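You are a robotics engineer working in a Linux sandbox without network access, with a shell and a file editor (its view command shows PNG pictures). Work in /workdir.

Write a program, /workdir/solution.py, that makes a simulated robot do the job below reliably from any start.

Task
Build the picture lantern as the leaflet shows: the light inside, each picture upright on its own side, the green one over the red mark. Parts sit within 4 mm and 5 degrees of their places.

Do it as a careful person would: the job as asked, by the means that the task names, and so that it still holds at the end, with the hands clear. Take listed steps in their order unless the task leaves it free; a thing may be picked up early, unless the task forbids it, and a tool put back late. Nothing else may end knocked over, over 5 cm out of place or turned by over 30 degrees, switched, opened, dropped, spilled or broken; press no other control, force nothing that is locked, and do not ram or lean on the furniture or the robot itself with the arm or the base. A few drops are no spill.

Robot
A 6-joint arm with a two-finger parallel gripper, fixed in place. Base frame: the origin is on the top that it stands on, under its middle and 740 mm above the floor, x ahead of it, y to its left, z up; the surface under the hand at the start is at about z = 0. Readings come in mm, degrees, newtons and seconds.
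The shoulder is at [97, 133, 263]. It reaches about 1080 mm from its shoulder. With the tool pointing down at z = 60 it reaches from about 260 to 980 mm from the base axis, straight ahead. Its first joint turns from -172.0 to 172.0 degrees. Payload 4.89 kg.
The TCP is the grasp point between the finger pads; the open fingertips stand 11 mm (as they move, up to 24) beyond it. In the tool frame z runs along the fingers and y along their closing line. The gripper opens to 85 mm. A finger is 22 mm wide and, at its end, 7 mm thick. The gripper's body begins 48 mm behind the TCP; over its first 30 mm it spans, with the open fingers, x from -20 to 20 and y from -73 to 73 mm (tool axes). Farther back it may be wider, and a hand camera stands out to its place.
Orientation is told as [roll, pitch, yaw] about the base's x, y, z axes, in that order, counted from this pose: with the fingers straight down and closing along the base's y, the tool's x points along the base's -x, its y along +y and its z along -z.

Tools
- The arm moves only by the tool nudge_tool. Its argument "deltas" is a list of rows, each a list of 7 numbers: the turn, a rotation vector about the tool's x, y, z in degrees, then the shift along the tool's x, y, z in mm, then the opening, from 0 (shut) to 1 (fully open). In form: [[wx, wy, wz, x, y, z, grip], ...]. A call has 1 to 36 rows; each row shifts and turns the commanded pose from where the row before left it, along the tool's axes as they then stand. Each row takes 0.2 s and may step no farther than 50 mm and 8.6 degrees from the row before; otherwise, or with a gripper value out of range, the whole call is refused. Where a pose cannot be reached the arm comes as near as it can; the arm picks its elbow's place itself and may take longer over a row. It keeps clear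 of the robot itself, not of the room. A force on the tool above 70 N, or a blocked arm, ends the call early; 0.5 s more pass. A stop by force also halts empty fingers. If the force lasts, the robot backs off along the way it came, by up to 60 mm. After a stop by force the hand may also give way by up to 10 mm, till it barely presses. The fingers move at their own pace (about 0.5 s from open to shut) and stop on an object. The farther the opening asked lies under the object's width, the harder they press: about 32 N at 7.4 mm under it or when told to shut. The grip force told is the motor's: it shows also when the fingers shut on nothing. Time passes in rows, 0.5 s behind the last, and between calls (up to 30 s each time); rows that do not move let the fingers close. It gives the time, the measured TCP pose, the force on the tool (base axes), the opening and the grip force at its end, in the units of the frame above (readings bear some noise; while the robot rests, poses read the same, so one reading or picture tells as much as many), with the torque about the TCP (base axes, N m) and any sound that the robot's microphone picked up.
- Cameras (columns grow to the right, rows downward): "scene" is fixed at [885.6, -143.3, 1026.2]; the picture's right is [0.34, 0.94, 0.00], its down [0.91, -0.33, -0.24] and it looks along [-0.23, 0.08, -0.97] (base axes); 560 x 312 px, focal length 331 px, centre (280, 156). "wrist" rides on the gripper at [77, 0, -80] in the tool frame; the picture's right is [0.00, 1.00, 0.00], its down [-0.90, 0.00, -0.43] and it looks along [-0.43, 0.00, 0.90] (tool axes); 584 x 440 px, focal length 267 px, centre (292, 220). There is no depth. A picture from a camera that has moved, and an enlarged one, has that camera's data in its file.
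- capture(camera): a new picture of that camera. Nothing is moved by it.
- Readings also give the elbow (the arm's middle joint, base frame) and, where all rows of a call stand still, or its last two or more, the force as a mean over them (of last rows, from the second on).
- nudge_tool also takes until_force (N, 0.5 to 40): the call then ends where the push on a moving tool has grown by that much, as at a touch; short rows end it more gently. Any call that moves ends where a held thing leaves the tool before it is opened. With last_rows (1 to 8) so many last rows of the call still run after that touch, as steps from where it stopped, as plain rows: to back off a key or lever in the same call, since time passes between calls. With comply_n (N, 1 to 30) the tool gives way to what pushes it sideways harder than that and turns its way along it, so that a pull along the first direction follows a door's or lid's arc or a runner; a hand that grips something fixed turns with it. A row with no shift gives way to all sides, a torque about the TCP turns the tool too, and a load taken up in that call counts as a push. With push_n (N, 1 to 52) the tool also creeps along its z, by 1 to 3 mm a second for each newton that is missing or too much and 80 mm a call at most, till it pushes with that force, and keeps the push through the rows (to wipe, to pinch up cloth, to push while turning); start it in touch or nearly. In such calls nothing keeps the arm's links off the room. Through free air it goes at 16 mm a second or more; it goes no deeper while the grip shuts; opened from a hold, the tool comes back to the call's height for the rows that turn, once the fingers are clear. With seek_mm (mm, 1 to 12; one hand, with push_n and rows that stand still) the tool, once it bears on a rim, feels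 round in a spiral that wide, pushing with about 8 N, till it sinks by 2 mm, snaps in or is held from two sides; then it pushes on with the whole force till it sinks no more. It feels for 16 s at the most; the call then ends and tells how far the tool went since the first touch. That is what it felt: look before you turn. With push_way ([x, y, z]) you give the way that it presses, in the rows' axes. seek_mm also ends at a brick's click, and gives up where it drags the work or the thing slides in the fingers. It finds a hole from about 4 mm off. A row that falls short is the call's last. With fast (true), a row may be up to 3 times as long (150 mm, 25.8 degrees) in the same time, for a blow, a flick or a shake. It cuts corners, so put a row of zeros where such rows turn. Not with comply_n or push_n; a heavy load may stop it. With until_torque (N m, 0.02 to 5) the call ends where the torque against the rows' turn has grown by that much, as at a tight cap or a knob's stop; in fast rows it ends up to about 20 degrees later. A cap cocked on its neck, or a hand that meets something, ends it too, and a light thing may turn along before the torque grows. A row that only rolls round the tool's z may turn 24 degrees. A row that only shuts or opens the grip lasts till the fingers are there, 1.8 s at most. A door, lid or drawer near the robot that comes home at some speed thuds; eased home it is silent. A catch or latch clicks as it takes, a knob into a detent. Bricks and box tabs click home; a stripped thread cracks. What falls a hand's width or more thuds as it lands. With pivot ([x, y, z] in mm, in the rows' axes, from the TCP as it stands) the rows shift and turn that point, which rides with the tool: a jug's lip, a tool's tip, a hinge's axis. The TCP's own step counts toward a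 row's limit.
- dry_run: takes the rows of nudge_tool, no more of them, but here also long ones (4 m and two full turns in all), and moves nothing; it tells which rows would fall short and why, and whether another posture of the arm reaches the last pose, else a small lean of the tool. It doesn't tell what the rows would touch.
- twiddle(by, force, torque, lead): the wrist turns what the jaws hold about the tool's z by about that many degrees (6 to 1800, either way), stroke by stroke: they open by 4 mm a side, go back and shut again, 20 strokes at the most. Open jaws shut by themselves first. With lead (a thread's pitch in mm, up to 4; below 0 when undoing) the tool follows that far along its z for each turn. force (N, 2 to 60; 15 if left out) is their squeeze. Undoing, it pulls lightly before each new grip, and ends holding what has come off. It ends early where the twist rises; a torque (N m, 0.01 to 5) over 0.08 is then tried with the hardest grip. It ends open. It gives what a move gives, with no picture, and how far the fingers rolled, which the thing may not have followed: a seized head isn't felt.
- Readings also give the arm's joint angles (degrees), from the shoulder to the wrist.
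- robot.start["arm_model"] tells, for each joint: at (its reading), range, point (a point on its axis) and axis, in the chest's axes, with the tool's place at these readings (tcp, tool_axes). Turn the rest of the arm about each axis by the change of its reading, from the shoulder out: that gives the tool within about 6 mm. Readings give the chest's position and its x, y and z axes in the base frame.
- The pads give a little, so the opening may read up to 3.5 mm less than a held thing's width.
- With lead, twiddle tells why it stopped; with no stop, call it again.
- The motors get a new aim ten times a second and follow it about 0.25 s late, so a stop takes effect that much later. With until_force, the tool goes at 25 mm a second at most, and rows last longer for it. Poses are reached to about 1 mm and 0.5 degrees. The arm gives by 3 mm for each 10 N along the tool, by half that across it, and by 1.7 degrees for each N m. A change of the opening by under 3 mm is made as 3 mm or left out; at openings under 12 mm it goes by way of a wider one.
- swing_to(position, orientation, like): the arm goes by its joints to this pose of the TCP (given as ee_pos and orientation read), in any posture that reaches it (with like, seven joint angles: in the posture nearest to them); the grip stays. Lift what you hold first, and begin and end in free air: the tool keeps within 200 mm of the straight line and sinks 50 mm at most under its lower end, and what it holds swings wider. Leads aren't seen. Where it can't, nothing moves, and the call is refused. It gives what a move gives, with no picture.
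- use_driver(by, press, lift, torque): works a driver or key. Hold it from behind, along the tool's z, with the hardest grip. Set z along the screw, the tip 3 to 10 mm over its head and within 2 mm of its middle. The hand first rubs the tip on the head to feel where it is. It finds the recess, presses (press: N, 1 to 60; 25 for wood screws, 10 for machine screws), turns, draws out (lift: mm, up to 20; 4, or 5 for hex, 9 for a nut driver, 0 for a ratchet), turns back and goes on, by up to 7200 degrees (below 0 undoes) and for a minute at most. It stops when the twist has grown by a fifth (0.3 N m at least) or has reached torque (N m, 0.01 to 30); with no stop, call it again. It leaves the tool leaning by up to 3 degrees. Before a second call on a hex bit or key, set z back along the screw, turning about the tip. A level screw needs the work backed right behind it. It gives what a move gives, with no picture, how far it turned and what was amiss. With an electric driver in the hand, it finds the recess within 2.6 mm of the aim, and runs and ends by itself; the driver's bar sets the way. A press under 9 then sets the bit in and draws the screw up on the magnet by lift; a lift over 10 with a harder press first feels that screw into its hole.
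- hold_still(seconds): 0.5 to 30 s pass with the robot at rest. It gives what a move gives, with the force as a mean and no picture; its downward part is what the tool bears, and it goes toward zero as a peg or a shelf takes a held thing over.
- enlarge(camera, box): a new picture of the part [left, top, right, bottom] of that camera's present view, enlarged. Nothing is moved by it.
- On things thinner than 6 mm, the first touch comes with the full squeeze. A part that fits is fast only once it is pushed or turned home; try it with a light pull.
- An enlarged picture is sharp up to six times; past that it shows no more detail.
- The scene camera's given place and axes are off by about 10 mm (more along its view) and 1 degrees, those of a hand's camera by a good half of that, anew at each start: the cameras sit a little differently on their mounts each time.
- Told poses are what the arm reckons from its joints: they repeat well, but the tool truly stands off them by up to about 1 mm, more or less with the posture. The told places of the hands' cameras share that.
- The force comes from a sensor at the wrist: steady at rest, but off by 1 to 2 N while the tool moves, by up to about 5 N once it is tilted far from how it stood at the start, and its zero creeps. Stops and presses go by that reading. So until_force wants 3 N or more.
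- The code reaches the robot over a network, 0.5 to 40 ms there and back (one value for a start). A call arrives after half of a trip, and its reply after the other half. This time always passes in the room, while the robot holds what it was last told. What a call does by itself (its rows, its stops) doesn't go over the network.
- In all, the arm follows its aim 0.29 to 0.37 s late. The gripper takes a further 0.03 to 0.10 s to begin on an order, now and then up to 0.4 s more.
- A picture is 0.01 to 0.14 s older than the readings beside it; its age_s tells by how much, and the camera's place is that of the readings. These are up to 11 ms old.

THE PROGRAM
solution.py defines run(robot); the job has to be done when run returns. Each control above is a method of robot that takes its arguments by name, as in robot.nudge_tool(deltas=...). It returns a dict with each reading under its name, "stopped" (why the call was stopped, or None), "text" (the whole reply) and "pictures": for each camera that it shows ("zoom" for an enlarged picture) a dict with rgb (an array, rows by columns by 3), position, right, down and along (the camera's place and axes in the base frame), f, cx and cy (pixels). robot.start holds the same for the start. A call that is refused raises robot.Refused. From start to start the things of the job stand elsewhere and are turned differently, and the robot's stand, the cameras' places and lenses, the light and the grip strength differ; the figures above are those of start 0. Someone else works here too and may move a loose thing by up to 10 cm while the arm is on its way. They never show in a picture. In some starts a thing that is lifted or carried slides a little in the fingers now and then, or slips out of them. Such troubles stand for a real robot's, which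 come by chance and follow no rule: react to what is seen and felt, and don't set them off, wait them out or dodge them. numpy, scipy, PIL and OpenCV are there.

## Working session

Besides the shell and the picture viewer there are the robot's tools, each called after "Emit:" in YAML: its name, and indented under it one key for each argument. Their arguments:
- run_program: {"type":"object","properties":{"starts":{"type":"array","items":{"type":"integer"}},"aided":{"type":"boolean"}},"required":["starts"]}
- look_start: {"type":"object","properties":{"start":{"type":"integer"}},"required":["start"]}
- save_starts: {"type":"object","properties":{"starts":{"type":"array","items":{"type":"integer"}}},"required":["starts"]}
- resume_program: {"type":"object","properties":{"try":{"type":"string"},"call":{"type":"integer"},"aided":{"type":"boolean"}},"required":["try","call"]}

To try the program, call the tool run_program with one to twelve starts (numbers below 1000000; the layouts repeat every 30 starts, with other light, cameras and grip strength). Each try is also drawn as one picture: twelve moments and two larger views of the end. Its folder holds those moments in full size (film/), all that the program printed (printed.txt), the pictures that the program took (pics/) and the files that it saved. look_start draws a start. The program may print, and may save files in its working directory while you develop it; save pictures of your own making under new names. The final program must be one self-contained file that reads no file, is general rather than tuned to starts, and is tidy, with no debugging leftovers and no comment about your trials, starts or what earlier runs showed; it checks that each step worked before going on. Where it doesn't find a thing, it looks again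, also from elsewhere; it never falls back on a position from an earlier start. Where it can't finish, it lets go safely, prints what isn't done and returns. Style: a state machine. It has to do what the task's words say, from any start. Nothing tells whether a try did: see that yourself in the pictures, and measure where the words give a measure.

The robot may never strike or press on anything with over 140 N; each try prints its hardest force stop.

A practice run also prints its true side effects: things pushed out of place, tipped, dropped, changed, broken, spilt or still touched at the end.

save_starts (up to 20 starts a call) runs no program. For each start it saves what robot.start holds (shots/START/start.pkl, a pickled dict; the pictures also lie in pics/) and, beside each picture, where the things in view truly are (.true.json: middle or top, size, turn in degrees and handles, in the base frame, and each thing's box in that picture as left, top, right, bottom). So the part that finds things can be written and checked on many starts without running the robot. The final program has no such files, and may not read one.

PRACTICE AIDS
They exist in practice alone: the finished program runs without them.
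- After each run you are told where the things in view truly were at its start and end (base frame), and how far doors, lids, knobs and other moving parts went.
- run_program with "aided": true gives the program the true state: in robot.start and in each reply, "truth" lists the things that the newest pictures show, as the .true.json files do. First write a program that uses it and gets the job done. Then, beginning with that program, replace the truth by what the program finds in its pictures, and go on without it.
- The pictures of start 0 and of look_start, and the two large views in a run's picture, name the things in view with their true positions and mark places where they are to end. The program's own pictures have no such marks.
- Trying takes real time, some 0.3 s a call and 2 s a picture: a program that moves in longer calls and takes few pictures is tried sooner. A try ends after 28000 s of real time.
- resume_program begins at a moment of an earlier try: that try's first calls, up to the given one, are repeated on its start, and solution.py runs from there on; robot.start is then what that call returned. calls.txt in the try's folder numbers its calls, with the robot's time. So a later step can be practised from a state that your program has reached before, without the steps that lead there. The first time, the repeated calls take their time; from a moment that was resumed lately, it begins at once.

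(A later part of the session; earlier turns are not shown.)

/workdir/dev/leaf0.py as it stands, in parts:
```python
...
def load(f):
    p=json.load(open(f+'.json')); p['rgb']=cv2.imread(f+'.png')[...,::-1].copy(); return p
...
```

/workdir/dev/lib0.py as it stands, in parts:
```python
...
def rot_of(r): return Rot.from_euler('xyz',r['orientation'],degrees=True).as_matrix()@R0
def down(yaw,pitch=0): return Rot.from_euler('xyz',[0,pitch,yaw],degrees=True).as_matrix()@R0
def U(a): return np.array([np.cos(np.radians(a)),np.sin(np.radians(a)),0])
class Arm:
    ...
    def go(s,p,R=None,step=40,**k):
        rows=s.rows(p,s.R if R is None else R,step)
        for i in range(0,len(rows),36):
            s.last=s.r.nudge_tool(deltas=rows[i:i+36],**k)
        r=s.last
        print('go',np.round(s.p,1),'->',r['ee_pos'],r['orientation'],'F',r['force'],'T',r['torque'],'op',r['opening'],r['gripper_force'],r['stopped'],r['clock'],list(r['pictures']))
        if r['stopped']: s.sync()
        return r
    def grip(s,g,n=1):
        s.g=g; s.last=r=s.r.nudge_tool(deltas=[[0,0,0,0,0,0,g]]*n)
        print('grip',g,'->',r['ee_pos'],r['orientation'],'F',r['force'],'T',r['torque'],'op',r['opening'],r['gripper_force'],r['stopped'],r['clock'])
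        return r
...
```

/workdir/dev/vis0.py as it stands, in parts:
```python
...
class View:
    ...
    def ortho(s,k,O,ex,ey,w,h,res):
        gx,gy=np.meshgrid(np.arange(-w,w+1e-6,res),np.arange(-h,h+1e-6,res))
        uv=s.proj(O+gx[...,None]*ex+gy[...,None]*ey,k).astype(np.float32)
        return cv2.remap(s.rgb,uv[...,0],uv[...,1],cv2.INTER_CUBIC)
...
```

View /workdir/dev/m.png

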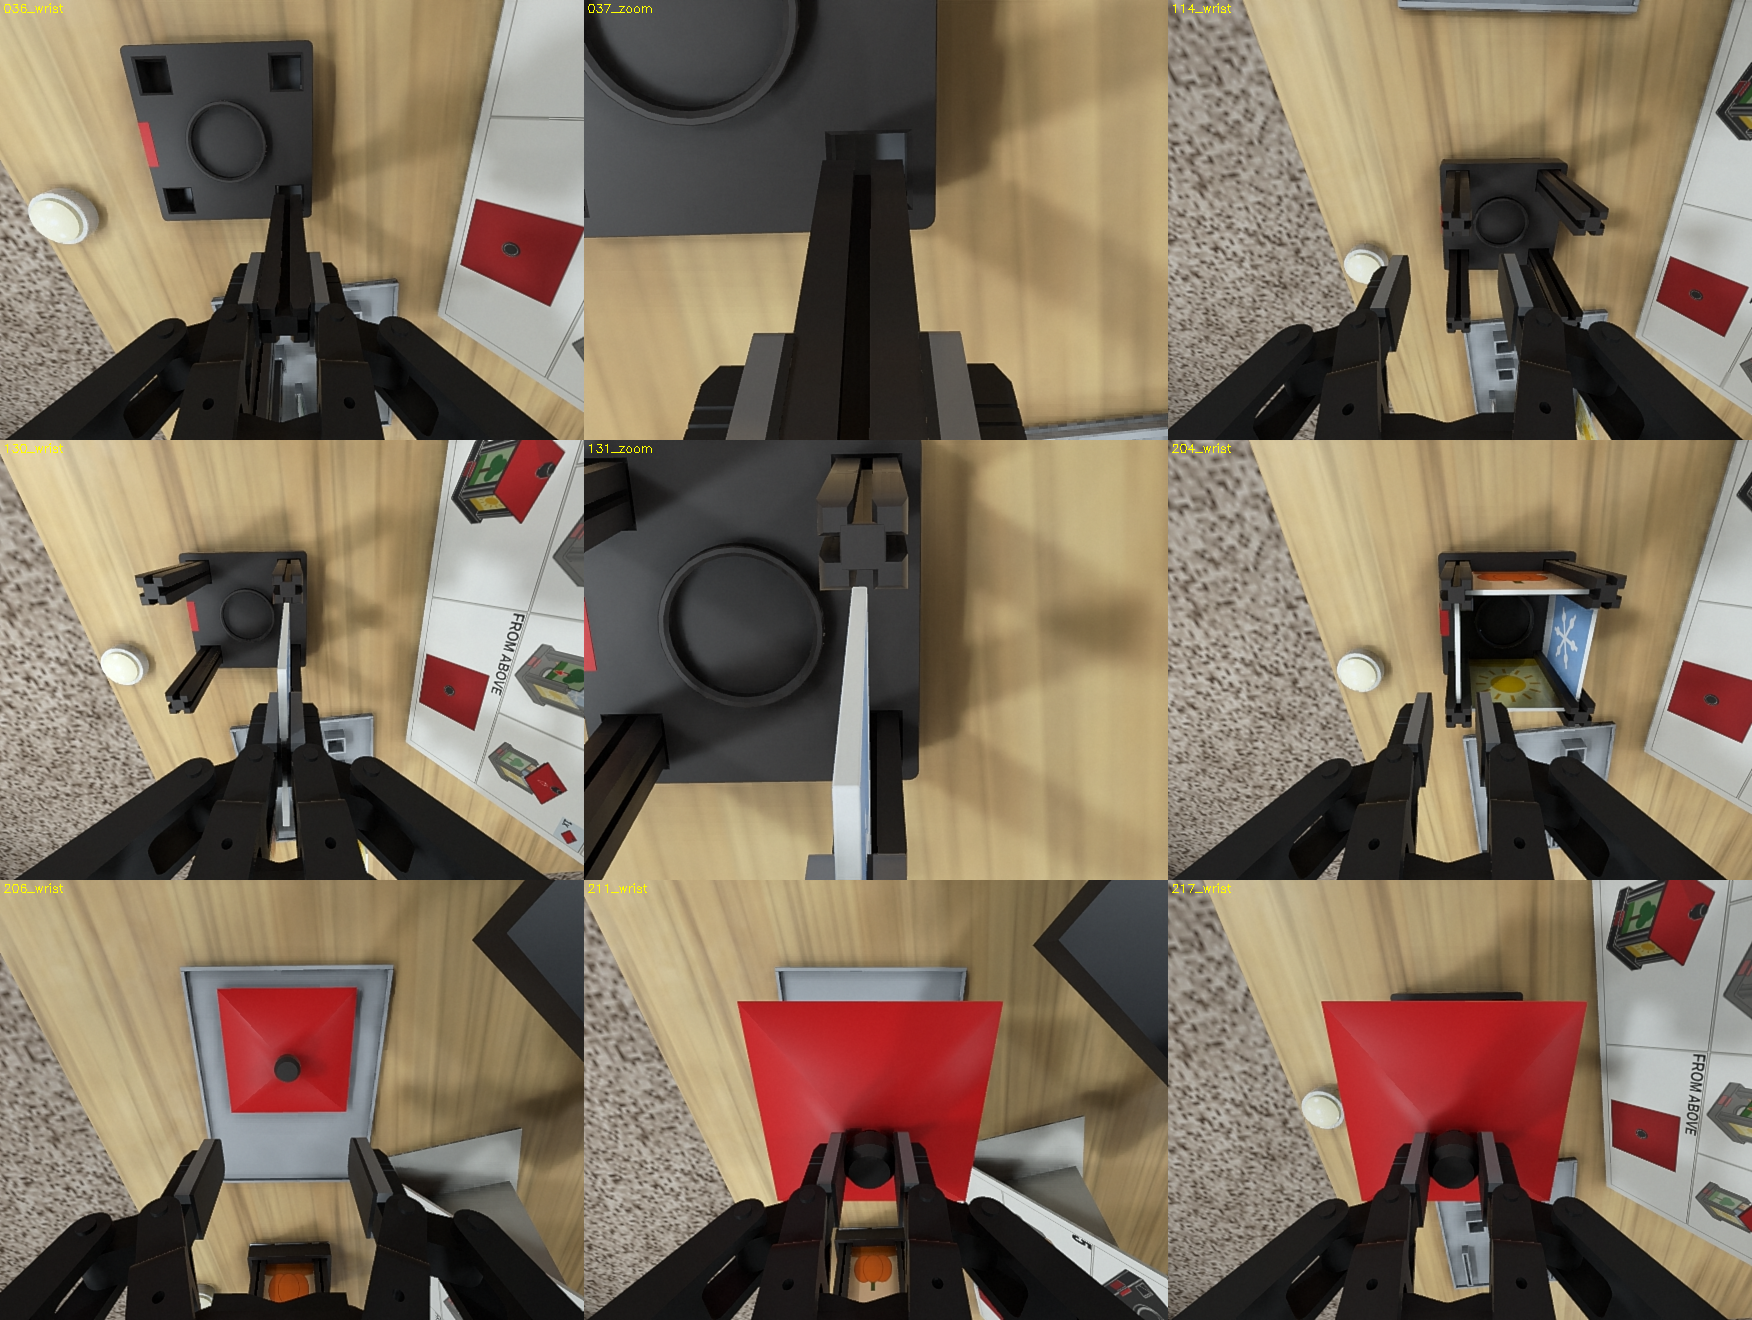

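```bash
cd /workdir; cat dev/lib0.py > solution.py; python3 - <<'E'
s=open('/workdir/solution.py').read()
s=s.replace("        print('go'","        if r['stopped'] and 'as much as was asked' not in r['stopped']: print('go'").replace("        print('grip'","        if r['stopped']: print('grip'")
open('/workdir/solution.py','w').write(s)
E
cat >> solution.py <<'E'
def Rz(a):
    c,s=np.cos(np.radians(a)),np.sin(np.radians(a)); return np.array([[c,-s,0],[s,c,0],[0,0,1]])
def near(y,ref,m): return ref+(y-ref+m/2)%m-m/2
def run(robot):
    tr=robot.start['truth']
    T=lambda n,tr=tr:[t for t in tr if t['name']==n]
    a=Arm(robot); log=[]; Z=np.array([0,0,1.])
    def look(name,P):
        r=robot.capture(camera='wrist'); log.append(dict(name=name,pic=r['pictures']['wrist'],last={k:v for k,v in a.last.items() if k not in('pictures',)},truth=r['truth']))
        c=T(name,r['truth'])
        return min(c,key=lambda t:np.linalg.norm(np.array(t['centre'])-P)) if c else None
    def held(name,tag):
        t=look(name,a.p)
        if t: print('  ',tag,name,'in hand',np.round(rot_of(a.last).T@(np.array(t['centre'])-a.last['ee_pos'])),'tilt',t['tilt'],'yaw',t['yaw']-a.last['orientation'][2],'op',a.last['opening'],a.last['gripper_force'],'t',a.last['clock'])
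        else: print('  ',tag,name,'unseen',a.last['opening'])
        return a.last['opening']>1
    def refind(t,h,y):
        P=np.array(t['centre']); a.go([P[0],P[1],h],down(y)); t2=look(t['name'],P) or t
        if np.linalg.norm(np.array(t2['centre'])-P)>3: print('MOVED',t['name'],P,t2['centre'],t['yaw'],t2['yaw'])
        P=np.array(t2['centre']);P[2]=t2['foot_top_z'][0]; return P,t2['yaw']
    a.go([a.p[0],a.p[1],400])
    L=T('leaflet')[0]; u=U(L['yaw']);n=U(L['yaw']-90); up=-n*.5+Z*.866
    top=np.array(L['centre'])*[1,1,0]-n*57+Z*263; R=np.c_[-u,np.cross(-up,-u),-up]
    a.go(top+up*120,R); a.g=.6; a.go(top+up*8,R); a.grip(0); print('leaflet',a.last['opening'],a.last['force'],a.last['torque']); a.go(a.p+Z*3); print(a.last['force'],a.last['torque']); a.go(a.p+u*130,step=15); print(a.last['force'],a.last['torque']); a.go(a.p-Z*3); a.grip(.6); a.go(a.p+up*140)
    print([(t['centre'],t['yaw'],t['tilt']) for t in T('leaflet',robot.capture(camera='scene')['truth'])])
    Bt=T('lantern base')[0]; by=Bt['yaw']
    def base():
        nonlocal Bt
        t=look('lantern base',a.p) or Bt
        if np.linalg.norm(np.array(t['centre'])-Bt['centre'])>3: print('MOVED base',Bt['centre'],t['centre'],Bt['yaw'],t['yaw'])
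        Bt=t; return np.array(t['centre'])*[1,1,0],t['yaw']
    B=np.array(Bt['centre'])*[1,1,0]
    a.go(B+Z*400,down(by)); a.g=1
    t=T('puck light')[0]; y=L['yaw']+90; P,_=refind(t,300,y); P,_=refind(t,100,y); t['centre']=P+Z*13;P,_=refind(t,70,y)
    a.go(P+Z*31); a.grip(0); a.go(P+Z*110); held('puck light','lift'); a.go(B+Z*110); B,by=base(); a.go(B+Z*70)
    if held('puck light','carry'): a.go(a.p-Z*20,step=2,until_force=5); print('puck z',a.last['ee_pos'][2])
    a.grip(.85); a.go(B+Z*200)
    for t,(sx,sy) in zip(T('grooved post'),((1,1),(-1,1),(1,-1),(-1,-1))):
        a.g=.5; P,y=refind(t,200,t['yaw']); a.go(P+Z*170,down(y)); a.go(a.p-Z*64); a.grip(0); a.go(a.p+Z*30,step=8); a.go(P+Z*260); held('grooved post','lift')
        S=B+Rz(by)@[45*sx,45*sy,0]; a.go(S+Z*260,down(by)); B,by=base(); S=B+Rz(by)@[45*sx,45*sy,0]; a.go(S+Z*145,down(by))
        if held('grooved post','carry'): a.go(a.p-Z*45,step=3,until_force=15); print('post z',a.last['ee_pos'][2])
        a.grip(.5); a.go(S+Z*200)
    pans=sorted(T('picture panel'),key=lambda t:np.array(t['centre'])@n)
    for t,(sx,sy,dy) in zip([pans[1],pans[3],pans[0],pans[2]],((0,1,0),(-1,0,90),(1,0,90),(0,-1,0))):
        a.g=.3; P,y=refind(t,200,t['yaw']); a.go(P+Z*150,down(y)); a.go(a.p-Z*70); a.grip(0); a.go(a.p+Z*30,step=8); a.go(P+Z*260); held('picture panel','lift')
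        S=B+Rz(by)@[45*sx,45*sy,0]; a.go(S+Z*260,down(by+dy)); B,by=base(); S=B+Rz(by)@[45*sx,45*sy,0]; a.go(S+Z*220,down(by+dy))
        if held('picture panel','carry'): a.go(a.p-Z*125,step=4,until_force=8); print('panel z',a.last['ee_pos'][2])
        a.grip(.25); a.go(S+Z*200)
    t=T('lantern roof')[0]; a.g=.7; P,y=refind(t,200,near(t['yaw'],L['yaw'],90)); P,y=refind(t,120,near(y,L['yaw'],90)); y=near(y,L['yaw'],90)
    a.go(P+Z*60,down(y)); a.grip(0); a.go(P+Z*230); held('lantern roof','lift')
    a.go(B+Z*230,down(near(by,y,90))); B,by=base(); a.go(B+Z*205,down(near(by,y,90)))
    if held('lantern roof','carry'): a.go(a.p-Z*50,step=3,until_force=8); print('roof z',a.last['ee_pos'][2])
    a.grip(.7); a.go(B+Z*400)
    a.go(top+u*130+up*140,R); a.go(top+u*130+up*8,R); a.grip(0); a.go(a.p+Z*3); a.go(a.p-u*130,step=15); a.go(a.p-Z*3); a.grip(.6); a.go(a.p+up*140)
    pickle.dump(log,open('log.pkl','wb'))
E
python3 - <<'E'
import json
for i in range(30):
    t=json.load(open(f'/workdir/shots/{i}/pics/000_scene.true.json'))['things']+json.load(open(f'/workdir/shots/{i}/pics/000_wrist.true.json'))['things']
    s={(x['name'],tuple(x.get('centre',()))) for x in t}
    n=[a for a,b in s]
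    if n.count('grooved post')==4 and n.count('picture panel')==4 and 'leaflet' in n: print(i,end=' ')
E
```

```text
0 1 2 3 4 5 6 9 10 11 12 13 14 15 16 17 18 19 20 21 22 23 24 25 26 27 28 29 
```

Emit:
run_program:
  starts: [19,12,9]
  aided: true

```text
start 19: the program ran to its end; ended at 223 s after 171 calls; force stops 0; side effects: none; picture: runs/009_start19/film.png
truly, at the start (base frame, mm): lantern base middle [513.0, 60.0, 17.0], turned 32.0 degrees; puck light middle [363.0, -63.0, 17.0], turned -108.0 degrees; lantern roof middle [261.0, -199.0, 34.0], turned 123.0 degrees; grooved post middle [613.0, 241.0, 64.0], turned 42.0 degrees; picture panel middle [748.0, 332.0, 49.0], turned 42.0 degrees; grooved post middle [656.0, 280.0, 64.0], turned 42.0 degrees; picture panel middle [809.0, 263.0, 49.0], turned 42.0 degrees; grooved post middle [673.0, 174.0, 64.0], turned 42.0 degrees; picture panel middle [717.0, 366.0, 49.0], turned 42.0 degrees; grooved post middle [716.0, 213.0, 64.0], turned 42.0 degrees; picture panel middle [777.0, 299.0, 49.0], turned 42.0 degrees; lantern panel tray middle [713.0, 271.0, 11.0], turned 42.0 degrees; leaflet middle [295.0, 241.0, 133.0], turned 51.0 degrees
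truly, at the end (base frame, mm): lantern base middle [513.0, 60.0, 17.0], turned 32.0 degrees; lantern roof middle [513.0, 60.0, 148.0], turned 122.0 degrees; grooved post middle [527.0, 122.0, 66.0], turned 32.0 degrees; picture panel middle [490.0, 98.0, 71.0], turned 32.0 degrees; grooved post middle [451.0, 74.0, 66.0], turned 32.0 degrees; picture panel middle [475.0, 36.0, 71.0], turned 122.0 degrees; grooved post middle [575.0, 46.0, 66.0], turned 32.0 degrees; grooved post middle [499.0, -2.0, 66.0], turned 32.0 degrees; picture panel middle [537.0, 22.0, 71.0], turned 32.0 degrees; leaflet middle [291.0, 244.0, 133.0], turned 51.0 degrees; label printer middle [74.0, 672.0, 195.0], turned -135.0 degrees
leaflet 3.0 [-0.2, 0.3, 1.3] [-0.14, -0.08, -0.01]
[0.1, 0.2, -4.1] [-0.02, 0.04, -0.04]
[0.1, 0.0, -3.9] [0.09, 0.06, -0.01]
[([374.0, 343.0, 133.0], 51.0, 0)]
   lift puck light in hand [-0.  1. 21.] tilt 0 yaw -247.0 op 50.0 36.7 t 26.7
   carry puck light in hand [ 0. -0. 21.] tilt 0 yaw -247.0 op 50.0 36.8 t 29.3
puck z 66.6
   lift grooved post in hand [ 0. -0. 46.] tilt 0 yaw 0.0 op 20.0 36.9 t 42.9
   carry grooved post in hand [ 0. -0. 46.] tilt 0 yaw -0.10000000000000142 op 20.0 36.7 t 45.7
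post z 112.8
   lift grooved post in hand [ 0.  0. 46.] tilt 0 yaw 0.3999999999999986 op 20.0 37.1 t 59.5
   carry grooved post in hand [-0. -0. 46.] tilt 0 yaw 0.10000000000000142 op 20.0 36.8 t 63.2
post z 111.7
   lift grooved post in hand [ 1. -0. 47.] tilt 0 yaw 0.29999999999999716 op 20.0 36.3 t 78.1
   carry grooved post in hand [ 0. -0. 48.] tilt 0 yaw 0.1999999999999993 op 20.0 36.2 t 81.1
post z 113.4
   lift grooved post in hand [-1.  0. 47.] tilt 0 yaw -0.10000000000000142 op 20.0 36.5 t 95.3
   carry grooved post in hand [-0.  0. 47.] tilt 0 yaw -0.20000000000000284 op 20.0 37.1 t 98.9
post z 112.7
   lift picture panel in hand [-1.  0. 36.] tilt 0 yaw 0.20000000000000284 op 3.0 31.9 t 113.9
   carry picture panel in hand [-0. -0. 36.] tilt 0 yaw -0.10000000000000142 op 3.0 32.4 t 117.3
panel z 106.6
   lift picture panel in hand [ 0. -0. 36.] tilt 0 yaw 0.0 op 3.0 31.7 t 135.3
   carry picture panel in hand [ 0.  0. 35.] tilt 0 yaw 0.20000000000000284 op 3.0 32.0 t 139.1
panel z 105.9
   lift picture panel in hand [ 1.  0. 37.] tilt 0 yaw -0.20000000000000284 op 3.0 31.8 t 157.5
   carry picture panel in hand [-0.  0. 37.] tilt 0 yaw -0.20000000000000284 op 3.0 32.1 t 161.2
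panel z 107.5
MOVED picture panel [777. 299.  49.] [780.0, 297.0, 49.0] 42.0 42.0
   lift picture panel in hand [-0. -0. 35.] tilt 0 yaw -0.10000000000000142 op 3.0 31.2 t 179.8
   carry picture panel in hand [ 0.  0. 36.] tilt 0 yaw 0.10000000000000142 op 3.0 31.2 t 183.4
panel z 106.2
   lift lantern roof in hand [-1.  0. 31.] tilt 0 yaw 90.1 op 23.7 36.6 t 200.6
   carry lantern roof in hand [-1. -0. 30.] tilt 0 yaw 90.1 op 23.7 36.9 t 204.1
roof z 179.2

start 12: the program ran to its end; ended at 205 s after 170 calls; force stops 0; side effects: none; picture: runs/009_start12/film.png
truly, at the start (base frame, mm): lantern base middle [549.0, 47.0, 17.0], turned 72.0 degrees; puck light middle [737.0, -21.0, 13.0], turned 93.0 degrees; lantern roof middle [363.0, -211.0, 34.0], turned 54.0 degrees; grooved post middle [661.0, 210.0, 64.0], turned 43.0 degrees; picture panel middle [794.0, 303.0, 49.0], turned 43.0 degrees; grooved post middle [703.0, 249.0, 64.0], turned 43.0 degrees; picture panel middle [857.0, 235.0, 49.0], turned 43.0 degrees; grooved post middle [722.0, 144.0, 64.0], turned 43.0 degrees; picture panel middle [763.0, 336.0, 49.0], turned 43.0 degrees; grooved post middle [765.0, 183.0, 64.0], turned 43.0 degrees; picture panel middle [824.0, 270.0, 49.0], turned 43.0 degrees; leaflet middle [329.0, 195.0, 133.0], turned 51.0 degrees; lantern panel tray middle [761.0, 241.0, 11.0], turned 43.0 degrees
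truly, at the end (base frame, mm): lantern base middle [549.0, 47.0, 17.0], turned 72.0 degrees; puck light middle [737.0, -21.0, 13.0], turned 93.0 degrees; lantern roof middle [539.0, 57.0, 166.0], turned 73.0 degrees; grooved post middle [519.0, 104.0, 66.0], turned 72.0 degrees; picture panel middle [505.0, 61.0, 71.0], turned 73.0 degrees; grooved post middle [492.0, 18.0, 66.0], turned 72.0 degrees; picture panel middle [555.0, 47.0, 48.0], turned 68.0 degrees; grooved post middle [607.0, 78.0, 67.0], turned 72.0 degrees; picture panel middle [555.0, 191.0, 2.0], turned -146.0 degrees; grooved post middle [578.0, -11.0, 66.0], turned 72.0 degrees; picture panel middle [593.0, 31.0, 101.0], turned 71.0 degrees; leaflet middle [287.0, 114.0, 133.0], turned 62.0 degrees
leaflet 0.0 [-0.7, 1.0, -0.7] [-0.15, -0.07, -0.02]
[-0.5, 1.2, -0.6] [-0.17, -0.05, -0.03]
[-0.9, 0.8, -0.1] [-0.1, -0.1, 0.01]
[([329.0, 195.0, 133.0], 51.0, 0)]
go [737. -21. 110.] -> [738.3, -91.1, 60.4] [-2.2, -6.3, 130.5] F [0.3, 0.0, 0.3] T [-0.01, 0.04, -0.03] op 0.0 22.1 stopped in row 2: the held thing left the tool; the commanded pose is now the measured one 25.7 []
   lift puck light in hand [-49. -42.  55.] tilt 0 yaw -37.5 op 0.0 22.1 t 25.7
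   carry puck light in hand [179. -97.  41.] tilt 0 yaw -37.599999999999994 op 0.0 21.8 t 28.5
   lift grooved post in hand [ 0.  0. 46.] tilt 0 yaw 0.20000000000000284 op 20.1 28.7 t 40.6
   carry grooved post in hand [ 1.  0. 46.] tilt 0 yaw -0.09999999999999432 op 20.1 28.9 t 43.5
post z 111.8
   lift grooved post in hand [-1.  0. 46.] tilt 0 yaw -0.10000000000000142 op 20.1 28.8 t 57.1
   carry grooved post in hand [-1.  1. 46.] tilt 0 yaw -0.09999999999999432 op 20.1 28.7 t 60.7
post z 112.1
   lift grooved post in hand [-0. -0. 46.] tilt 0 yaw 0.0 op 20.1 28.7 t 74.5
   carry grooved post in hand [-1. -0. 45.] tilt 0 yaw 0.29999999999999716 op 20.1 28.7 t 77.3
post z 111.8
   lift grooved post in hand [ 0. -0. 45.] tilt 0 yaw -0.20000000000000284 op 20.1 28.2 t 90.7
   carry grooved post in hand [-0. -0. 45.] tilt 0 yaw -0.29999999999999716 op 20.1 28.8 t 94.1
post z 111.4
   lift picture panel in hand [-1. -0. 35.] tilt 0 yaw 0.20000000000000284 op 2.6 24.1 t 109.1
   carry picture panel in hand [-0.  0. 34.] tilt 0 yaw 0.29999999999999716 op 2.6 24.0 t 112.7
panel z 105.9
   lift picture panel in hand [ 0. -0. 35.] tilt 0 yaw 0.0 op 2.6 24.1 t 130.7
   carry picture panel in hand [ 0.  0. 35.] tilt 0 yaw -0.19999999999998863 op 2.6 24.2 t 135.3
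panel z 205.5
   lift picture panel in hand [-3. -0. 33.] tilt 0 yaw 0.10000000000000142 op 2.6 24.0 t 148.9
   carry picture panel in hand [-2. -0. 33.] tilt 1 yaw 0.0 op 2.6 23.9 t 153.5
panel z 203.3
   lift picture panel in hand [-1. -0. 35.] tilt 0 yaw -0.10000000000000142 op 2.6 24.1 t 167.1
   carry picture panel in hand [-0.  0. 35.] tilt 0 yaw 0.20000000000000284 op 2.6 23.9 t 170.5
panel z 139.7
   lift lantern roof in hand [-1. -0. 31.] tilt 0 yaw -0.20000000000000284 op 23.8 28.9 t 185.4
   carry lantern roof in hand [-2. -1. 31.] tilt 4 yaw -0.9000000000000057 op 24.1 28.9 t 188.6
roof z 204.0

start 9: the program ran to its end; ended at 228 s after 171 calls; force stops 0; side effects: none; picture: runs/009_start9/film.png
truly, at the start (base frame, mm): lantern base middle [620.0, -24.0, 17.0], turned 58.0 degrees; puck light middle [455.0, 1.0, 13.0], turned 44.0 degrees; lantern roof middle [338.0, -258.0, 34.0], turned 39.0 degrees; grooved post middle [693.0, 177.0, 64.0], turned 42.0 degrees; picture panel middle [828.0, 268.0, 49.0], turned 42.0 degrees; grooved post middle [736.0, 216.0, 64.0], turned 42.0 degrees; picture panel middle [890.0, 200.0, 49.0], turned 42.0 degrees; grooved post middle [754.0, 110.0, 64.0], turned 42.0 degrees; picture panel middle [797.0, 302.0, 49.0], turned 42.0 degrees; grooved post middle [797.0, 149.0, 64.0], turned 42.0 degrees; picture panel middle [858.0, 235.0, 49.0], turned 42.0 degrees; label printer lid middle [172.0, 577.0, 279.0], turned to -0.0 degrees (shut 0.0, open 92.0); label printer middle [145.0, 601.0, 195.0], turned -135.0 degrees; leaflet middle [416.0, 204.0, 133.0], turned 45.0 degrees
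truly, at the end (base frame, mm): lantern base middle [620.0, -24.0, 17.0], turned 58.0 degrees; lantern roof middle [620.0, -24.0, 148.0], turned 58.0 degrees; grooved post middle [605.0, 38.0, 66.0], turned 58.0 degrees; picture panel middle [582.0, 0.0, 71.0], turned 58.0 degrees; grooved post middle [558.0, -39.0, 66.0], turned 58.0 degrees; picture panel middle [596.0, -62.0, 71.0], turned 148.0 degrees; grooved post middle [635.0, -86.0, 66.0], turned 58.0 degrees; label printer lid middle [172.0, 577.0, 279.0], turned to -0.0 degrees (shut 0.0, open 92.0); leaflet middle [412.0, 208.0, 133.0], turned 44.0 degrees; label printer middle [145.0, 601.0, 195.0], turned -135.0 degrees
truly, parts that move: label printer lid turns from 0 (shut) to 92 (open) degrees: -0 at the start, -0 to -0 on the way, -0 at the end
leaflet 2.8 [-1.9, 0.6, 0.0] [-0.09, -0.17, -0.02]
[-0.4, 0.0, -2.8] [0.01, 0.03, -0.03]
[-0.7, -0.3, -2.8] [0.08, 0.0, 0.02]
[([505.0, 299.0, 133.0], 45.0, 0)]
MOVED puck light [455.   1.  13.] [478.0, -70.0, 13.0] 44.0 48.0
   lift puck light in hand [12.  0. 19.] tilt 0 yaw -86.9 op 49.5 33.8 t 25.6
   carry puck light in hand [11. -0. 19.] tilt 0 yaw -86.9 op 49.5 33.8 t 28.1
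puck z 64.8
   lift grooved post in hand [-1. -0. 46.] tilt 0 yaw 0.0 op 20.0 33.9 t 42.4
   carry grooved post in hand [-1. -0. 46.] tilt 0 yaw -0.10000000000000142 op 20.0 33.6 t 45.5
post z 112.1
   lift grooved post in hand [-1.  1. 47.] tilt 0 yaw 0.0 op 20.0 34.2 t 59.6
   carry grooved post in hand [-0. -0. 47.] tilt 0 yaw -0.10000000000000142 op 20.0 33.9 t 63.3
post z 112.4
   lift grooved post in hand [-0.  1. 45.] tilt 0 yaw 0.29999999999999716 op 20.0 34.1 t 77.9
   carry grooved post in hand [ 0.  0. 45.] tilt 0 yaw 0.10000000000000142 op 20.0 33.5 t 80.7
post z 111.5
   lift grooved post in hand [ 0.  0. 46.] tilt 0 yaw 0.0 op 20.0 33.9 t 95.3
   carry grooved post in hand [ 0. -0. 45.] tilt 0 yaw 0.10000000000000142 op 20.0 33.5 t 99.0
post z 111.4
   lift picture panel in hand [-0.  0. 35.] tilt 1 yaw 0.10000000000000142 op 2.8 29.5 t 114.2
   carry picture panel in hand [-1.  0. 36.] tilt 1 yaw -0.10000000000000142 op 2.8 28.5 t 118.1
panel z 106.1
MOVED picture panel [890. 200.  49.] [886.0, 204.0, 49.0] 42.0 42.0
   lift picture panel in hand [-0. -0. 34.] tilt 0 yaw 0.0 op 2.8 28.9 t 136.8
   carry picture panel in hand [-1. -1. 34.] tilt 0 yaw 0.09999999999999432 op 2.8 28.8 t 141.3
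panel z 105.4
MOVED picture panel [797. 302.  49.] [793.0, 307.0, 49.0] 42.0 42.0
   lift picture panel in hand [-1.  0. 36.] tilt 0 yaw -0.29999999999999716 op 2.8 29.1 t 160.5
   carry picture panel in hand [-1. -0. 36.] tilt 0 yaw 0.0 op 2.8 28.8 t 165.0
panel z 107.0
MOVED picture panel [858. 235.  49.] [852.0, 242.0, 49.0] 42.0 42.0
   lift picture panel in hand [-1. -0. 40.] tilt 0 yaw 0.0 op 2.8 29.1 t 184.2
   carry picture panel in hand [-1.  1. 41.] tilt 0 yaw 0.10000000000000142 op 2.8 28.7 t 187.7
panel z 111.4
   lift lantern roof in hand [ 0. -0. 33.] tilt 0 yaw -2.3999999999999986 op 23.5 34.0 t 204.9
   carry lantern roof in hand [ 0. -0. 33.] tilt 0 yaw -2.200000000000003 op 23.5 33.9 t 208.7
roof z 180.9
```

```bash
cd /workdir; python3 - <<'E'
import pickle
log=pickle.load(open('runs/009_start12/log.pkl','rb'))
for l in log[:4]+log[22:34]:
    print(l['name'],l['last']['ee_pos'],l['last']['orientation'],l['last']['joint angles'],[k for k in l['last'] if k not in log[10]['last']])
print(log[0]['last']['text'])
E
head -20 runs/009_start12/calls.txt
```

```text
puck light [745.6, -110.7, 249.4] [-2.2, -6.5, 130.5] [-22.1, 32.1, 0.0, 76.5, 103.8, 85.1, -152.6] []
puck light [737.8, -89.6, 50.9] [-2.3, -6.4, 130.4] [-20.7, 44.5, 0.0, 88.4, 128.4, 84.9, -151.1] ['the upper arm leant on something, up to 11 N']
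puck light [736.6, -86.9, 21.2] [-2.2, -6.5, 130.4] [-20.5, 47.2, 0.0, 88.9, 131.5, 84.9, -150.9] ['the upper arm leant on something, up to 6 N']
puck light [738.3, -91.1, 60.4] [-2.2, -6.3, 130.5] [-20.7, 43.7, 0.0, 88.1, 127.4, 85.1, -151.3] ['stopped in row 2']
picture panel [793.9, 302.4, 199.3] [-0.1, 0.0, 42.7] [12.7, 46.3, 0.0, 60.7, 107.1, 90.1, -30.1] []
picture panel [793.2, 302.3, 263.4] [0.0, 0.0, 42.8] [12.7, 44.0, 0.0, 55.4, 99.3, 90.0, -30.1] []
lantern base [505.4, 60.3, 259.6] [0.2, 0.0, 71.7] [-9.7, -2.1, 0.0, 120.4, 118.1, 89.9, -81.4] []
picture panel [505.1, 60.7, 219.3] [0.0, 0.0, 71.7] [-9.6, 1.2, 0.0, 124.1, 125.3, 90.0, -81.3] []
picture panel [856.1, 236.0, 199.7] [0.1, 0.1, 43.0] [7.2, 52.4, 0.0, 49.5, 101.8, 90.0, -35.7] []
picture panel [857.2, 235.2, 264.1] [0.1, 0.0, 43.0] [7.2, 50.7, 0.0, 43.0, 93.7, 89.9, -35.9] []
lantern base [539.6, 8.1, 259.9] [0.0, 0.0, 160.3] [-15.2, 2.1, 0.0, 116.2, 118.3, 90.0, -175.5] ['out of reach, approached as far as the arm can']
picture panel [539.7, 8.3, 219.3] [0.0, 0.0, 160.2] [-15.2, 5.3, 0.0, 119.7, 125.0, 90.0, -175.4] []
picture panel [761.3, 336.9, 198.1] [0.4, 0.7, 42.8] [15.7, 44.6, 0.0, 63.9, 107.6, 90.0, -27.1] ['heard']
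picture panel [763.1, 335.1, 262.2] [0.4, 0.3, 42.9] [15.5, 42.0, 0.0, 58.9, 100.4, 89.8, -27.4] []
lantern base [561.9, 89.6, 259.4] [-0.1, -0.6, 162.1] [-5.2, 6.4, 0.0, 111.4, 117.3, 89.8, -167.3] []
picture panel [562.0, 89.9, 219.1] [-0.1, -0.6, 162.0] [-5.2, 9.5, 0.0, 114.7, 123.7, 89.8, -167.2] []
clock: 19.2
ee_pos: [745.6, -110.7, 249.4]
orientation: [-2.2, -6.5, 130.5]
force: [0.0, 0.0, 0.4]
torque: [-0.01, -0.01, -0.02]
opening: 85.1
gripper_force: 0.0
joint angles: [-22.1, 32.1, 0.0, 76.5, 103.8, 85.1, -152.6]
elbow: [272.1, -78.1, 623.0]
joints allow a turn about the tool's z of: [320.0, -20.0]
chest position: [-0.2, -0.1, 263.0]
chest axes: [[1.0, 0.0, 0.0], [0.0, 1.0, 0.0], [0.0, 0.0, 1.0]]
1 1.4 s nudge_tool
2 3.7 s nudge_tool
3 4.9 s nudge_tool
4 6.2 s nudge_tool
5 7.0 s nudge_tool
6 9.5 s nudge_tool
7 10.3 s nudge_tool
8 11.6 s nudge_tool
9 13.0 s nudge_tool
10 13.1 s capture
11 16.8 s nudge_tool
12 19.2 s nudge_tool
13 19.2 s capture
14 21.8 s nudge_tool
15 21.8 s capture
16 22.6 s nudge_tool
17 22.7 s capture
18 23.6 s nudge_tool
19 24.6 s nudge_tool
20 25.7 s nudge_tool
```

View /workdir/runs/009_start12/film.png

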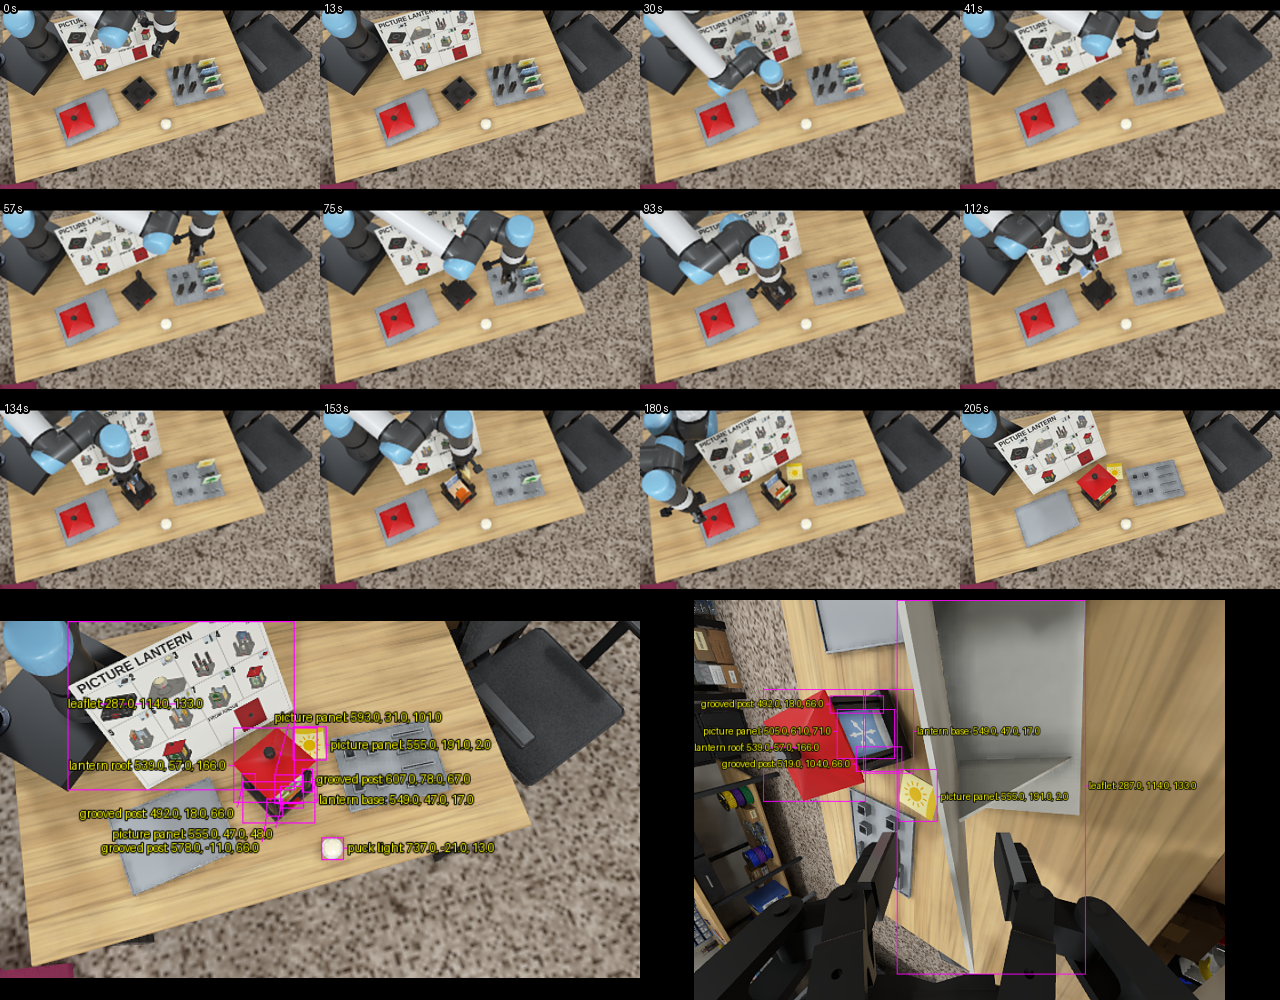

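```bash
cd /workdir; cat > dev/leafs.py <<'E'
import sys,json; sys.path.insert(0,'dev')
from vis0 import *
U=lambda a:np.array([np.cos(np.radians(a)),np.sin(np.radians(a)),0])
ims=[]
for i in range(30):
    s=pickle.load(open(f'shots/{i}/start.pkl','rb'))
    t=json.load(open(f'shots/{i}/pics/000_scene.true.json'))['things']+json.load(open(f'shots/{i}/pics/000_wrist.true.json'))['things']
    L=next((x for x in t if x['name']=='leaflet'),None)
    if not L: continue
    v=View(s['pictures']['scene']); n=U(L['yaw']-90); up=-n*.5+[0,0,.866]
    ims.append(v.ortho(np.zeros(6),np.array(L['centre'])+n*21,U(L['yaw']),-up,230,130,1.3))
ims=ims[:25]
cv2.imwrite('dev/m.png',np.vstack([np.hstack(ims[r*5:r*5+5]) for r in range(5)])[...,::-1])
E
python3 dev/leafs.py
```

```text
(no output)
```

View /workdir/dev/m.png

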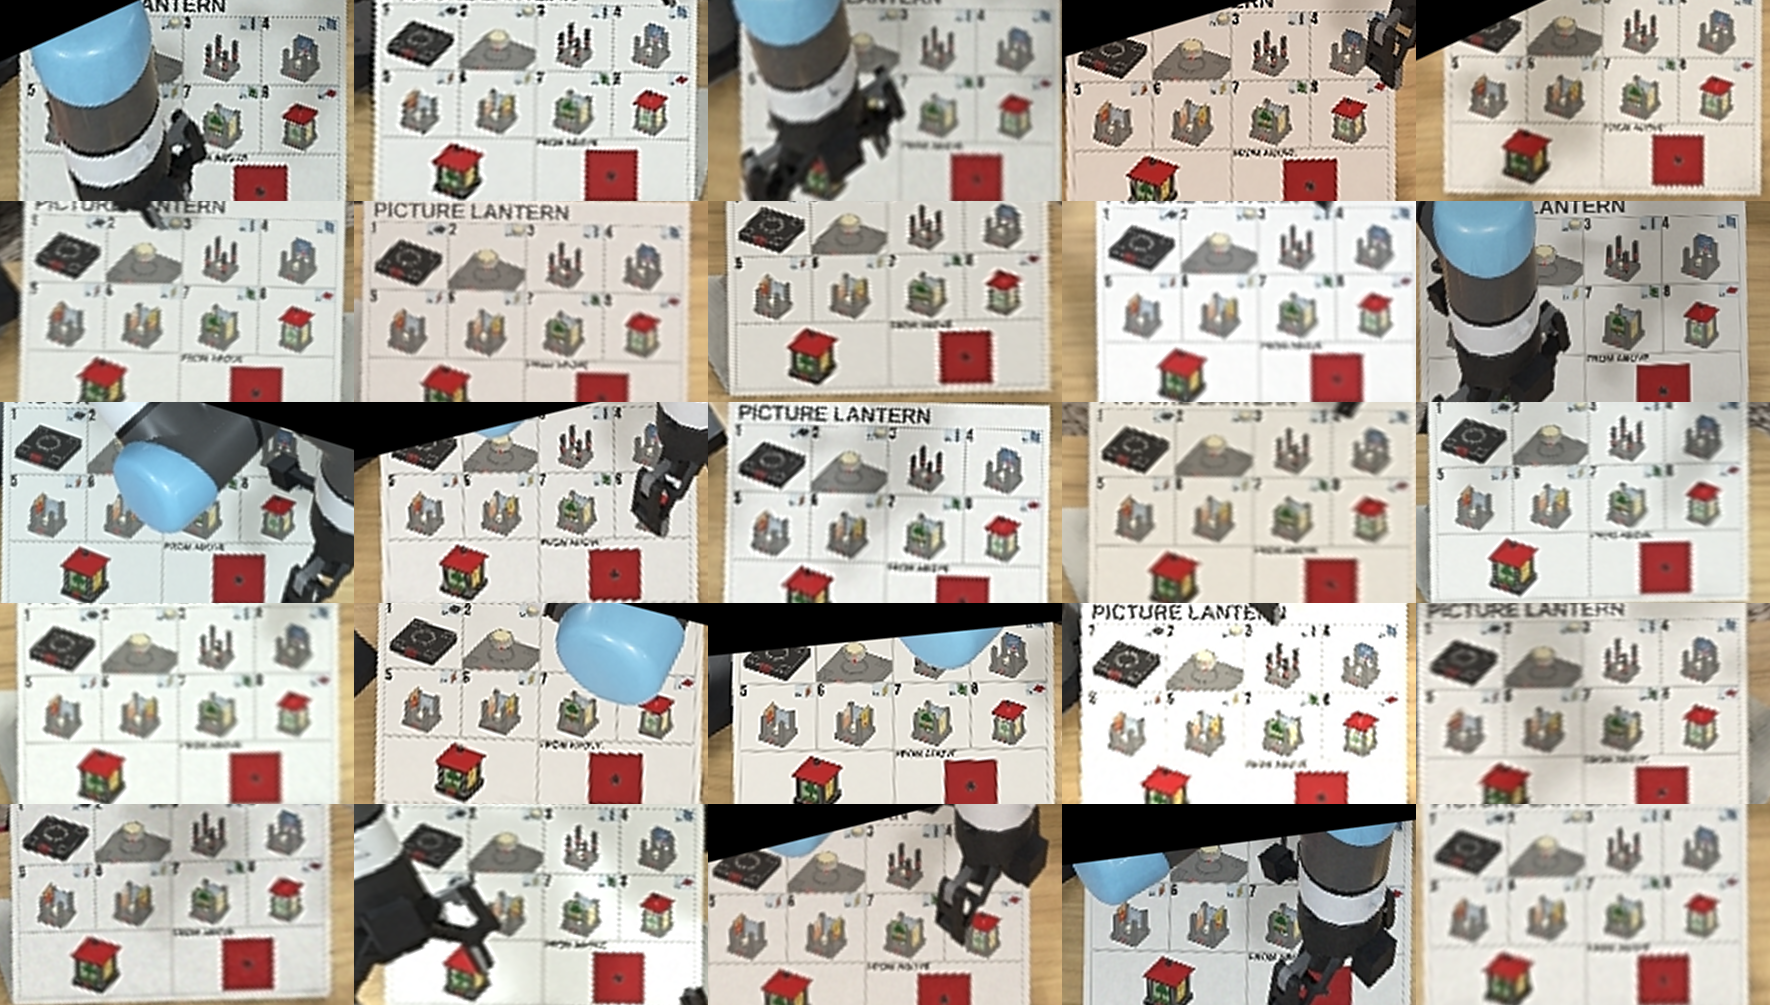

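```bash
mkdir -p /workdir/src; cd /workdir; cat > src/a_head.py <<'E'
"""Builds the picture lantern: light, four posts, four pictures, roof.

Lengths are in mm and angles in degrees. Poses are 4 x 4 matrices.
"""
import itertools
from dataclasses import dataclass, field

import cv2
import numpy as np
from scipy.ndimage import gaussian_filter1d, map_coordinates
from scipy.optimize import least_squares, linear_sum_assignment
from scipy.spatial.transform import Rotation

X, Y, Z = np.eye(3)
FINGERS_DOWN = np.diag([-1.0, 1.0, -1.0, 1.0])
FULL_OPENING = 85.0


class Trouble(Exception):
    """A step did not work out."""


# ---------------------------------------------------------------- geometry

def pose(at=(0, 0, 0), yaw=0.0, pitch=0.0, roll=0.0):
    result = np.eye(4)
    result[:3, :3] = Rotation.from_euler('ZYX', [yaw, pitch, roll], degrees=True).as_matrix()
    result[:3, 3] = at
    return result


def hand_pose(at, yaw, pitch=0.0, roll=0.0):
    return pose(at, yaw, pitch, roll) @ FINGERS_DOWN


def screw(values):
    """The pose made of a shift and a rotation vector."""
    result = np.eye(4)
    result[:3, :3] = cv2.Rodrigues(np.radians(np.asarray(values[3:6], float)))[0]
    result[:3, 3] = values[:3]
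    return result


def unscrew(frame):
    return np.r_[frame[:3, 3], Rotation.from_matrix(frame[:3, :3]).as_rotvec(degrees=True)]


def inverse(frame):
    return np.linalg.inv(frame)


def carry(frame, points):
    return np.asarray(points) @ frame[:3, :3].T + frame[:3, 3]


def shifted(frame, by):
    result = frame.copy()
    result[:3, 3] += by
    return result


def place_of(frame):
    return frame[:3, 3].copy()


def yaw_of(frame):
    return np.degrees(np.arctan2(frame[1, 0], frame[0, 0]))


def tilt_of(frame):
    return np.degrees(np.arccos(np.clip(frame[2, 2], -1, 1)))


def heading(angle):
    return np.array([np.cos(np.radians(angle)), np.sin(np.radians(angle)), 0.0])


def bearing(vector):
    return np.degrees(np.arctan2(vector[1], vector[0]))


def nearest(angle, to, period=360.0):
    return to + (angle - to + period / 2) % period - period / 2


def at_height(point, height):
    return np.array([point[0], point[1], height], float)


def length(vector):
    return float(np.linalg.norm(vector))


def grid(*axes):
    return np.stack(np.meshgrid(*axes, indexing='ij'), -1).reshape(-1, len(axes)).astype(float)


def span(reach, step):
    count = int(np.ceil(reach / step))
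    return np.arange(-count, count + 1) * float(step)


E
cat > src/b_arm.py <<'E'
# --------------------------------------------------------------------- arm

class Arm:
    """Moves the tool to poses in the base frame and keeps the newest readings."""

    ROW_TIME = 0.2
    ROWS_PER_CALL = 36
    TURN_PER_ROW = 7.5

    def __init__(self, robot):
        self.robot = robot
        points = np.array(robot.start['arm_model']['point'], float)
        axes = np.array(robot.start['arm_model']['axis'], float)
        self.column = at_height(points[0], 0)
        self.sideways = (points[-1] - points[0]) @ axes[1]
        self.tool_length = 242.0
        self.take(robot.start)
        self.aim = self.pose.copy()
        self.asked_opening = FULL_OPENING

    def take(self, reply):
        roll, pitch, yaw = reply['orientation']
        self.pose = hand_pose(reply['ee_pos'], yaw, pitch, roll)
        self.opening = reply['opening']
        self.force = np.array(reply['force'], float)
        self.text = reply['text']
        self.stopped = reply['stopped']

    @property
    def place(self):
        return place_of(self.pose)

    @property
    def yaw(self):
        return self.angles(self.aim)[0]

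    def swing(self, tool):
        """The first joint's angle with the tool at this pose."""
        wrist = carry(tool, -self.tool_length * Z) - self.column
        return bearing(wrist) - np.degrees(np.arcsin(min(1.0, self.sideways / length(wrist[:2]))))

    def angles(self, tool):
        """Yaw, pitch and roll; the yaw is counted so that the wrist stays within its range."""
        angles = Rotation.from_matrix((tool @ FINGERS_DOWN)[:3, :3]).as_euler('ZYX', degrees=True)
        angles[0] = nearest(angles[0], self.swing(tool))
        return angles

    def twist(self, tool):
        """How far the wrist is turned from the middle of its range."""
        return abs(self.angles(tool)[0] - self.swing(tool))

    def path(self, start, goal, speed):
        first, last = self.angles(start), self.angles(goal)
        way = place_of(goal) - place_of(start)
        turn = max(length(last - first), length(unscrew(inverse(start) @ goal)[3:]))
        count = max(1, int(np.ceil(max(length(way) / (speed * self.ROW_TIME), turn / self.TURN_PER_ROW))))
        weights = np.ones(count)
        if count > 1 and speed > 60:
            weights = np.r_[0.5, np.ones(count - 1), 0.5]
        return [hand_pose(place_of(start) + share * way, *(first + share * (last - first)))
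                for share in np.cumsum(weights) / weights.sum()]

    def send(self, poses, **options):
        """Runs one call through these poses; tells whether it ran to its end."""
        rows = []
        for before, after in zip([self.aim] + poses, poses):
            step = unscrew(inverse(before) @ after)
            rows.append([float(v) for v in (*step[3:], *step[:3], self.asked_opening / FULL_OPENING)])
        start = self.aim
        self.take(self.robot.nudge_tool(deltas=rows, **options))
        miss = unscrew(inverse(poses[-1]) @ self.pose)
        if self.stopped and "on the row's line" in self.stopped:
            way = place_of(poses[-1]) - place_of(start)
            self.aim = shifted(start, way * ((self.place - place_of(start)) @ way) / max(way @ way, 1e-9))
        elif self.stopped or 'out of reach' in self.text or length(miss[:3]) > 12 or length(miss[3:]) > 3:
            self.aim = self.pose.copy()
        else:
            free = length(self.force) < 3.5
            self.aim = poses[-1] @ screw(miss * (0.15 if free else 0.0))
            return True
        return False

    def move(self, *goals, speed=200.0):
        """Goes through free air by way of these poses."""
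        poses = []
        for start, goal in zip((self.aim,) + goals, goals):
            poses += self.path(start, goal, speed)
        for first in range(0, len(poses), self.ROWS_PER_CALL):
            if not self.send(poses[first:first + self.ROWS_PER_CALL]):
                raise Trouble('a move ended early (%s)' % (self.stopped or 'out of reach'))

    def travel(self, goal, height, speed=200.0):
        """Goes up to a clear height, across, and down to the goal."""
        goals = []
        if length((place_of(goal) - self.place)[:2]) > 25 or length(self.angles(goal) - self.angles(self.aim)) > 15:
            goals = [shifted(end, Z * (height - end[2, 3])) for end in (self.aim, goal) if end[2, 3] < height - 1]
        self.move(*goals, goal, speed=speed)

    def shift(self, by, speed=100.0):
        self.move(shifted(self.aim, by), speed=speed)

    def feel(self, by, force, speed=20.0):
        """Goes straight on until it meets this force; tells whether it met it."""
        poses = self.path(self.aim, shifted(self.aim, by), speed)
        for first in range(0, len(poses), self.ROWS_PER_CALL):
            if not self.send(poses[first:first + self.ROWS_PER_CALL], until_force=force):
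                if self.stopped and 'as much as was asked' in self.stopped:
                    return True
                raise Trouble('a move ended early (%s)' % (self.stopped or 'out of reach'))
        return False

    def set_opening(self, opening):
        self.asked_opening = float(np.clip(opening, 0, FULL_OPENING))
        self.send([self.aim])


E
cat > dev/collect.py <<'E'
import pickle
def run(robot):
    tr=robot.start['truth']; log=[]
    T=lambda n,tr=tr:[t for t in tr if t['name']==n]
    a=Arm(robot)
    def shot(name,box=None):
        r=robot.capture(camera='wrist') if box is None else robot.enlarge(camera='wrist',box=box)
        log.append(dict(name=name,pic=list(r['pictures'].values())[0],tool=a.pose,opening=a.opening,truth=r['truth'])); return r['truth']
    def view(P,yaw,d,pitch=0,ang=20):
        H=hand_pose([0,0,0],yaw,pitch); cam=np.array([77,0,-80.])+d*np.array([-np.sin(np.radians(ang)),0,np.cos(np.radians(ang))])
        return shifted(H,np.array(P)-carry(H,cam))
    try:
        a.shift(Z*(420-a.place[2]),200)
        L=T('leaflet')[0]; u=heading(L['yaw']);n=heading(L['yaw']-90); up=-n*.5+Z*.866; c=np.array(L['centre'])
        a.move(hand_pose(at_height(c+n*90+u*40,440),L['yaw']+90,5)); shot('leaflet')
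        top=at_height(c-n*57,263); G=hand_pose(top+up*8+u*30,L['yaw'],0,-30)
        print('z',G[:3,2],-up)
        a.asked_opening=55
        a.move(shifted(G,Z*130)); a.move(shifted(G,up*60)); shot('leaflet edge'); a.move(G,speed=60); a.set_opening(0); print('op',a.opening); a.shift(Z*3); a.shift(heading(L['yaw']+15)*130,75); a.shift(-Z*3); a.set_opening(55); a.shift(up*60); a.shift(Z*90,200)
        a.asked_opening=85
        B=T('lantern base')[0]; b=at_height(B['centre'],26); ly=L['yaw']
        a.move(view(b+n*30,ly+90,620,15,15)); tr2=shot('overview')
        for k,(dy,pitch,d) in enumerate(((90,0,230),(0,0,230),(-90,0,230),(0,25,260))):
            y=nearest(B['yaw'],20,90)+dy
            a.move(view(b,y,d,pitch,17)); shot('base',[146,70,438,290])
        P=at_height(T('puck light',tr2)[0]['centre'] if T('puck light',tr2) else T('puck light')[0]['centre'],20)
        a.travel(hand_pose(P+Z*160,ly+90),250); t=T('puck light',shot('puck'));
        if t: P=at_height(t[0]['centre'],20)
        a.travel(hand_pose(P+Z*65,ly+90),130); shot('puck',[146,110,438,330])
        t=T('lantern roof')[0]; P=at_height(t['centre'],0); y=nearest(t['yaw'],ly,90)
        a.travel(hand_pose(P+Z*200,y),250); shot('roof'); a.move(hand_pose(P+Z*115,y)); shot('roof')
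        ps=T('grooved post'); pn=T('picture panel'); y=ps[0]['yaw']; C=np.mean([t['centre'] for t in ps+pn],0)
        a.travel(view(at_height(C,40),y+90,400,0,18),300); shot('tray')
        a.asked_opening=42
        for t in ps[::3]:
            a.travel(hand_pose(at_height(t['centre'],175),y),175); shot('post',[146,110,438,330])
        a.asked_opening=20
        for t in pn[:2]:
            a.travel(hand_pose(at_height(t['centre'],165),y),175); shot('panel',[146,110,438,330])
    except Trouble as e:
        print('TROUBLE',e,a.text)
    pickle.dump(log,open('log.pkl','wb'))
E
cat src/a_head.py src/b_arm.py dev/collect.py > solution.py
```

```text
(no output)
```

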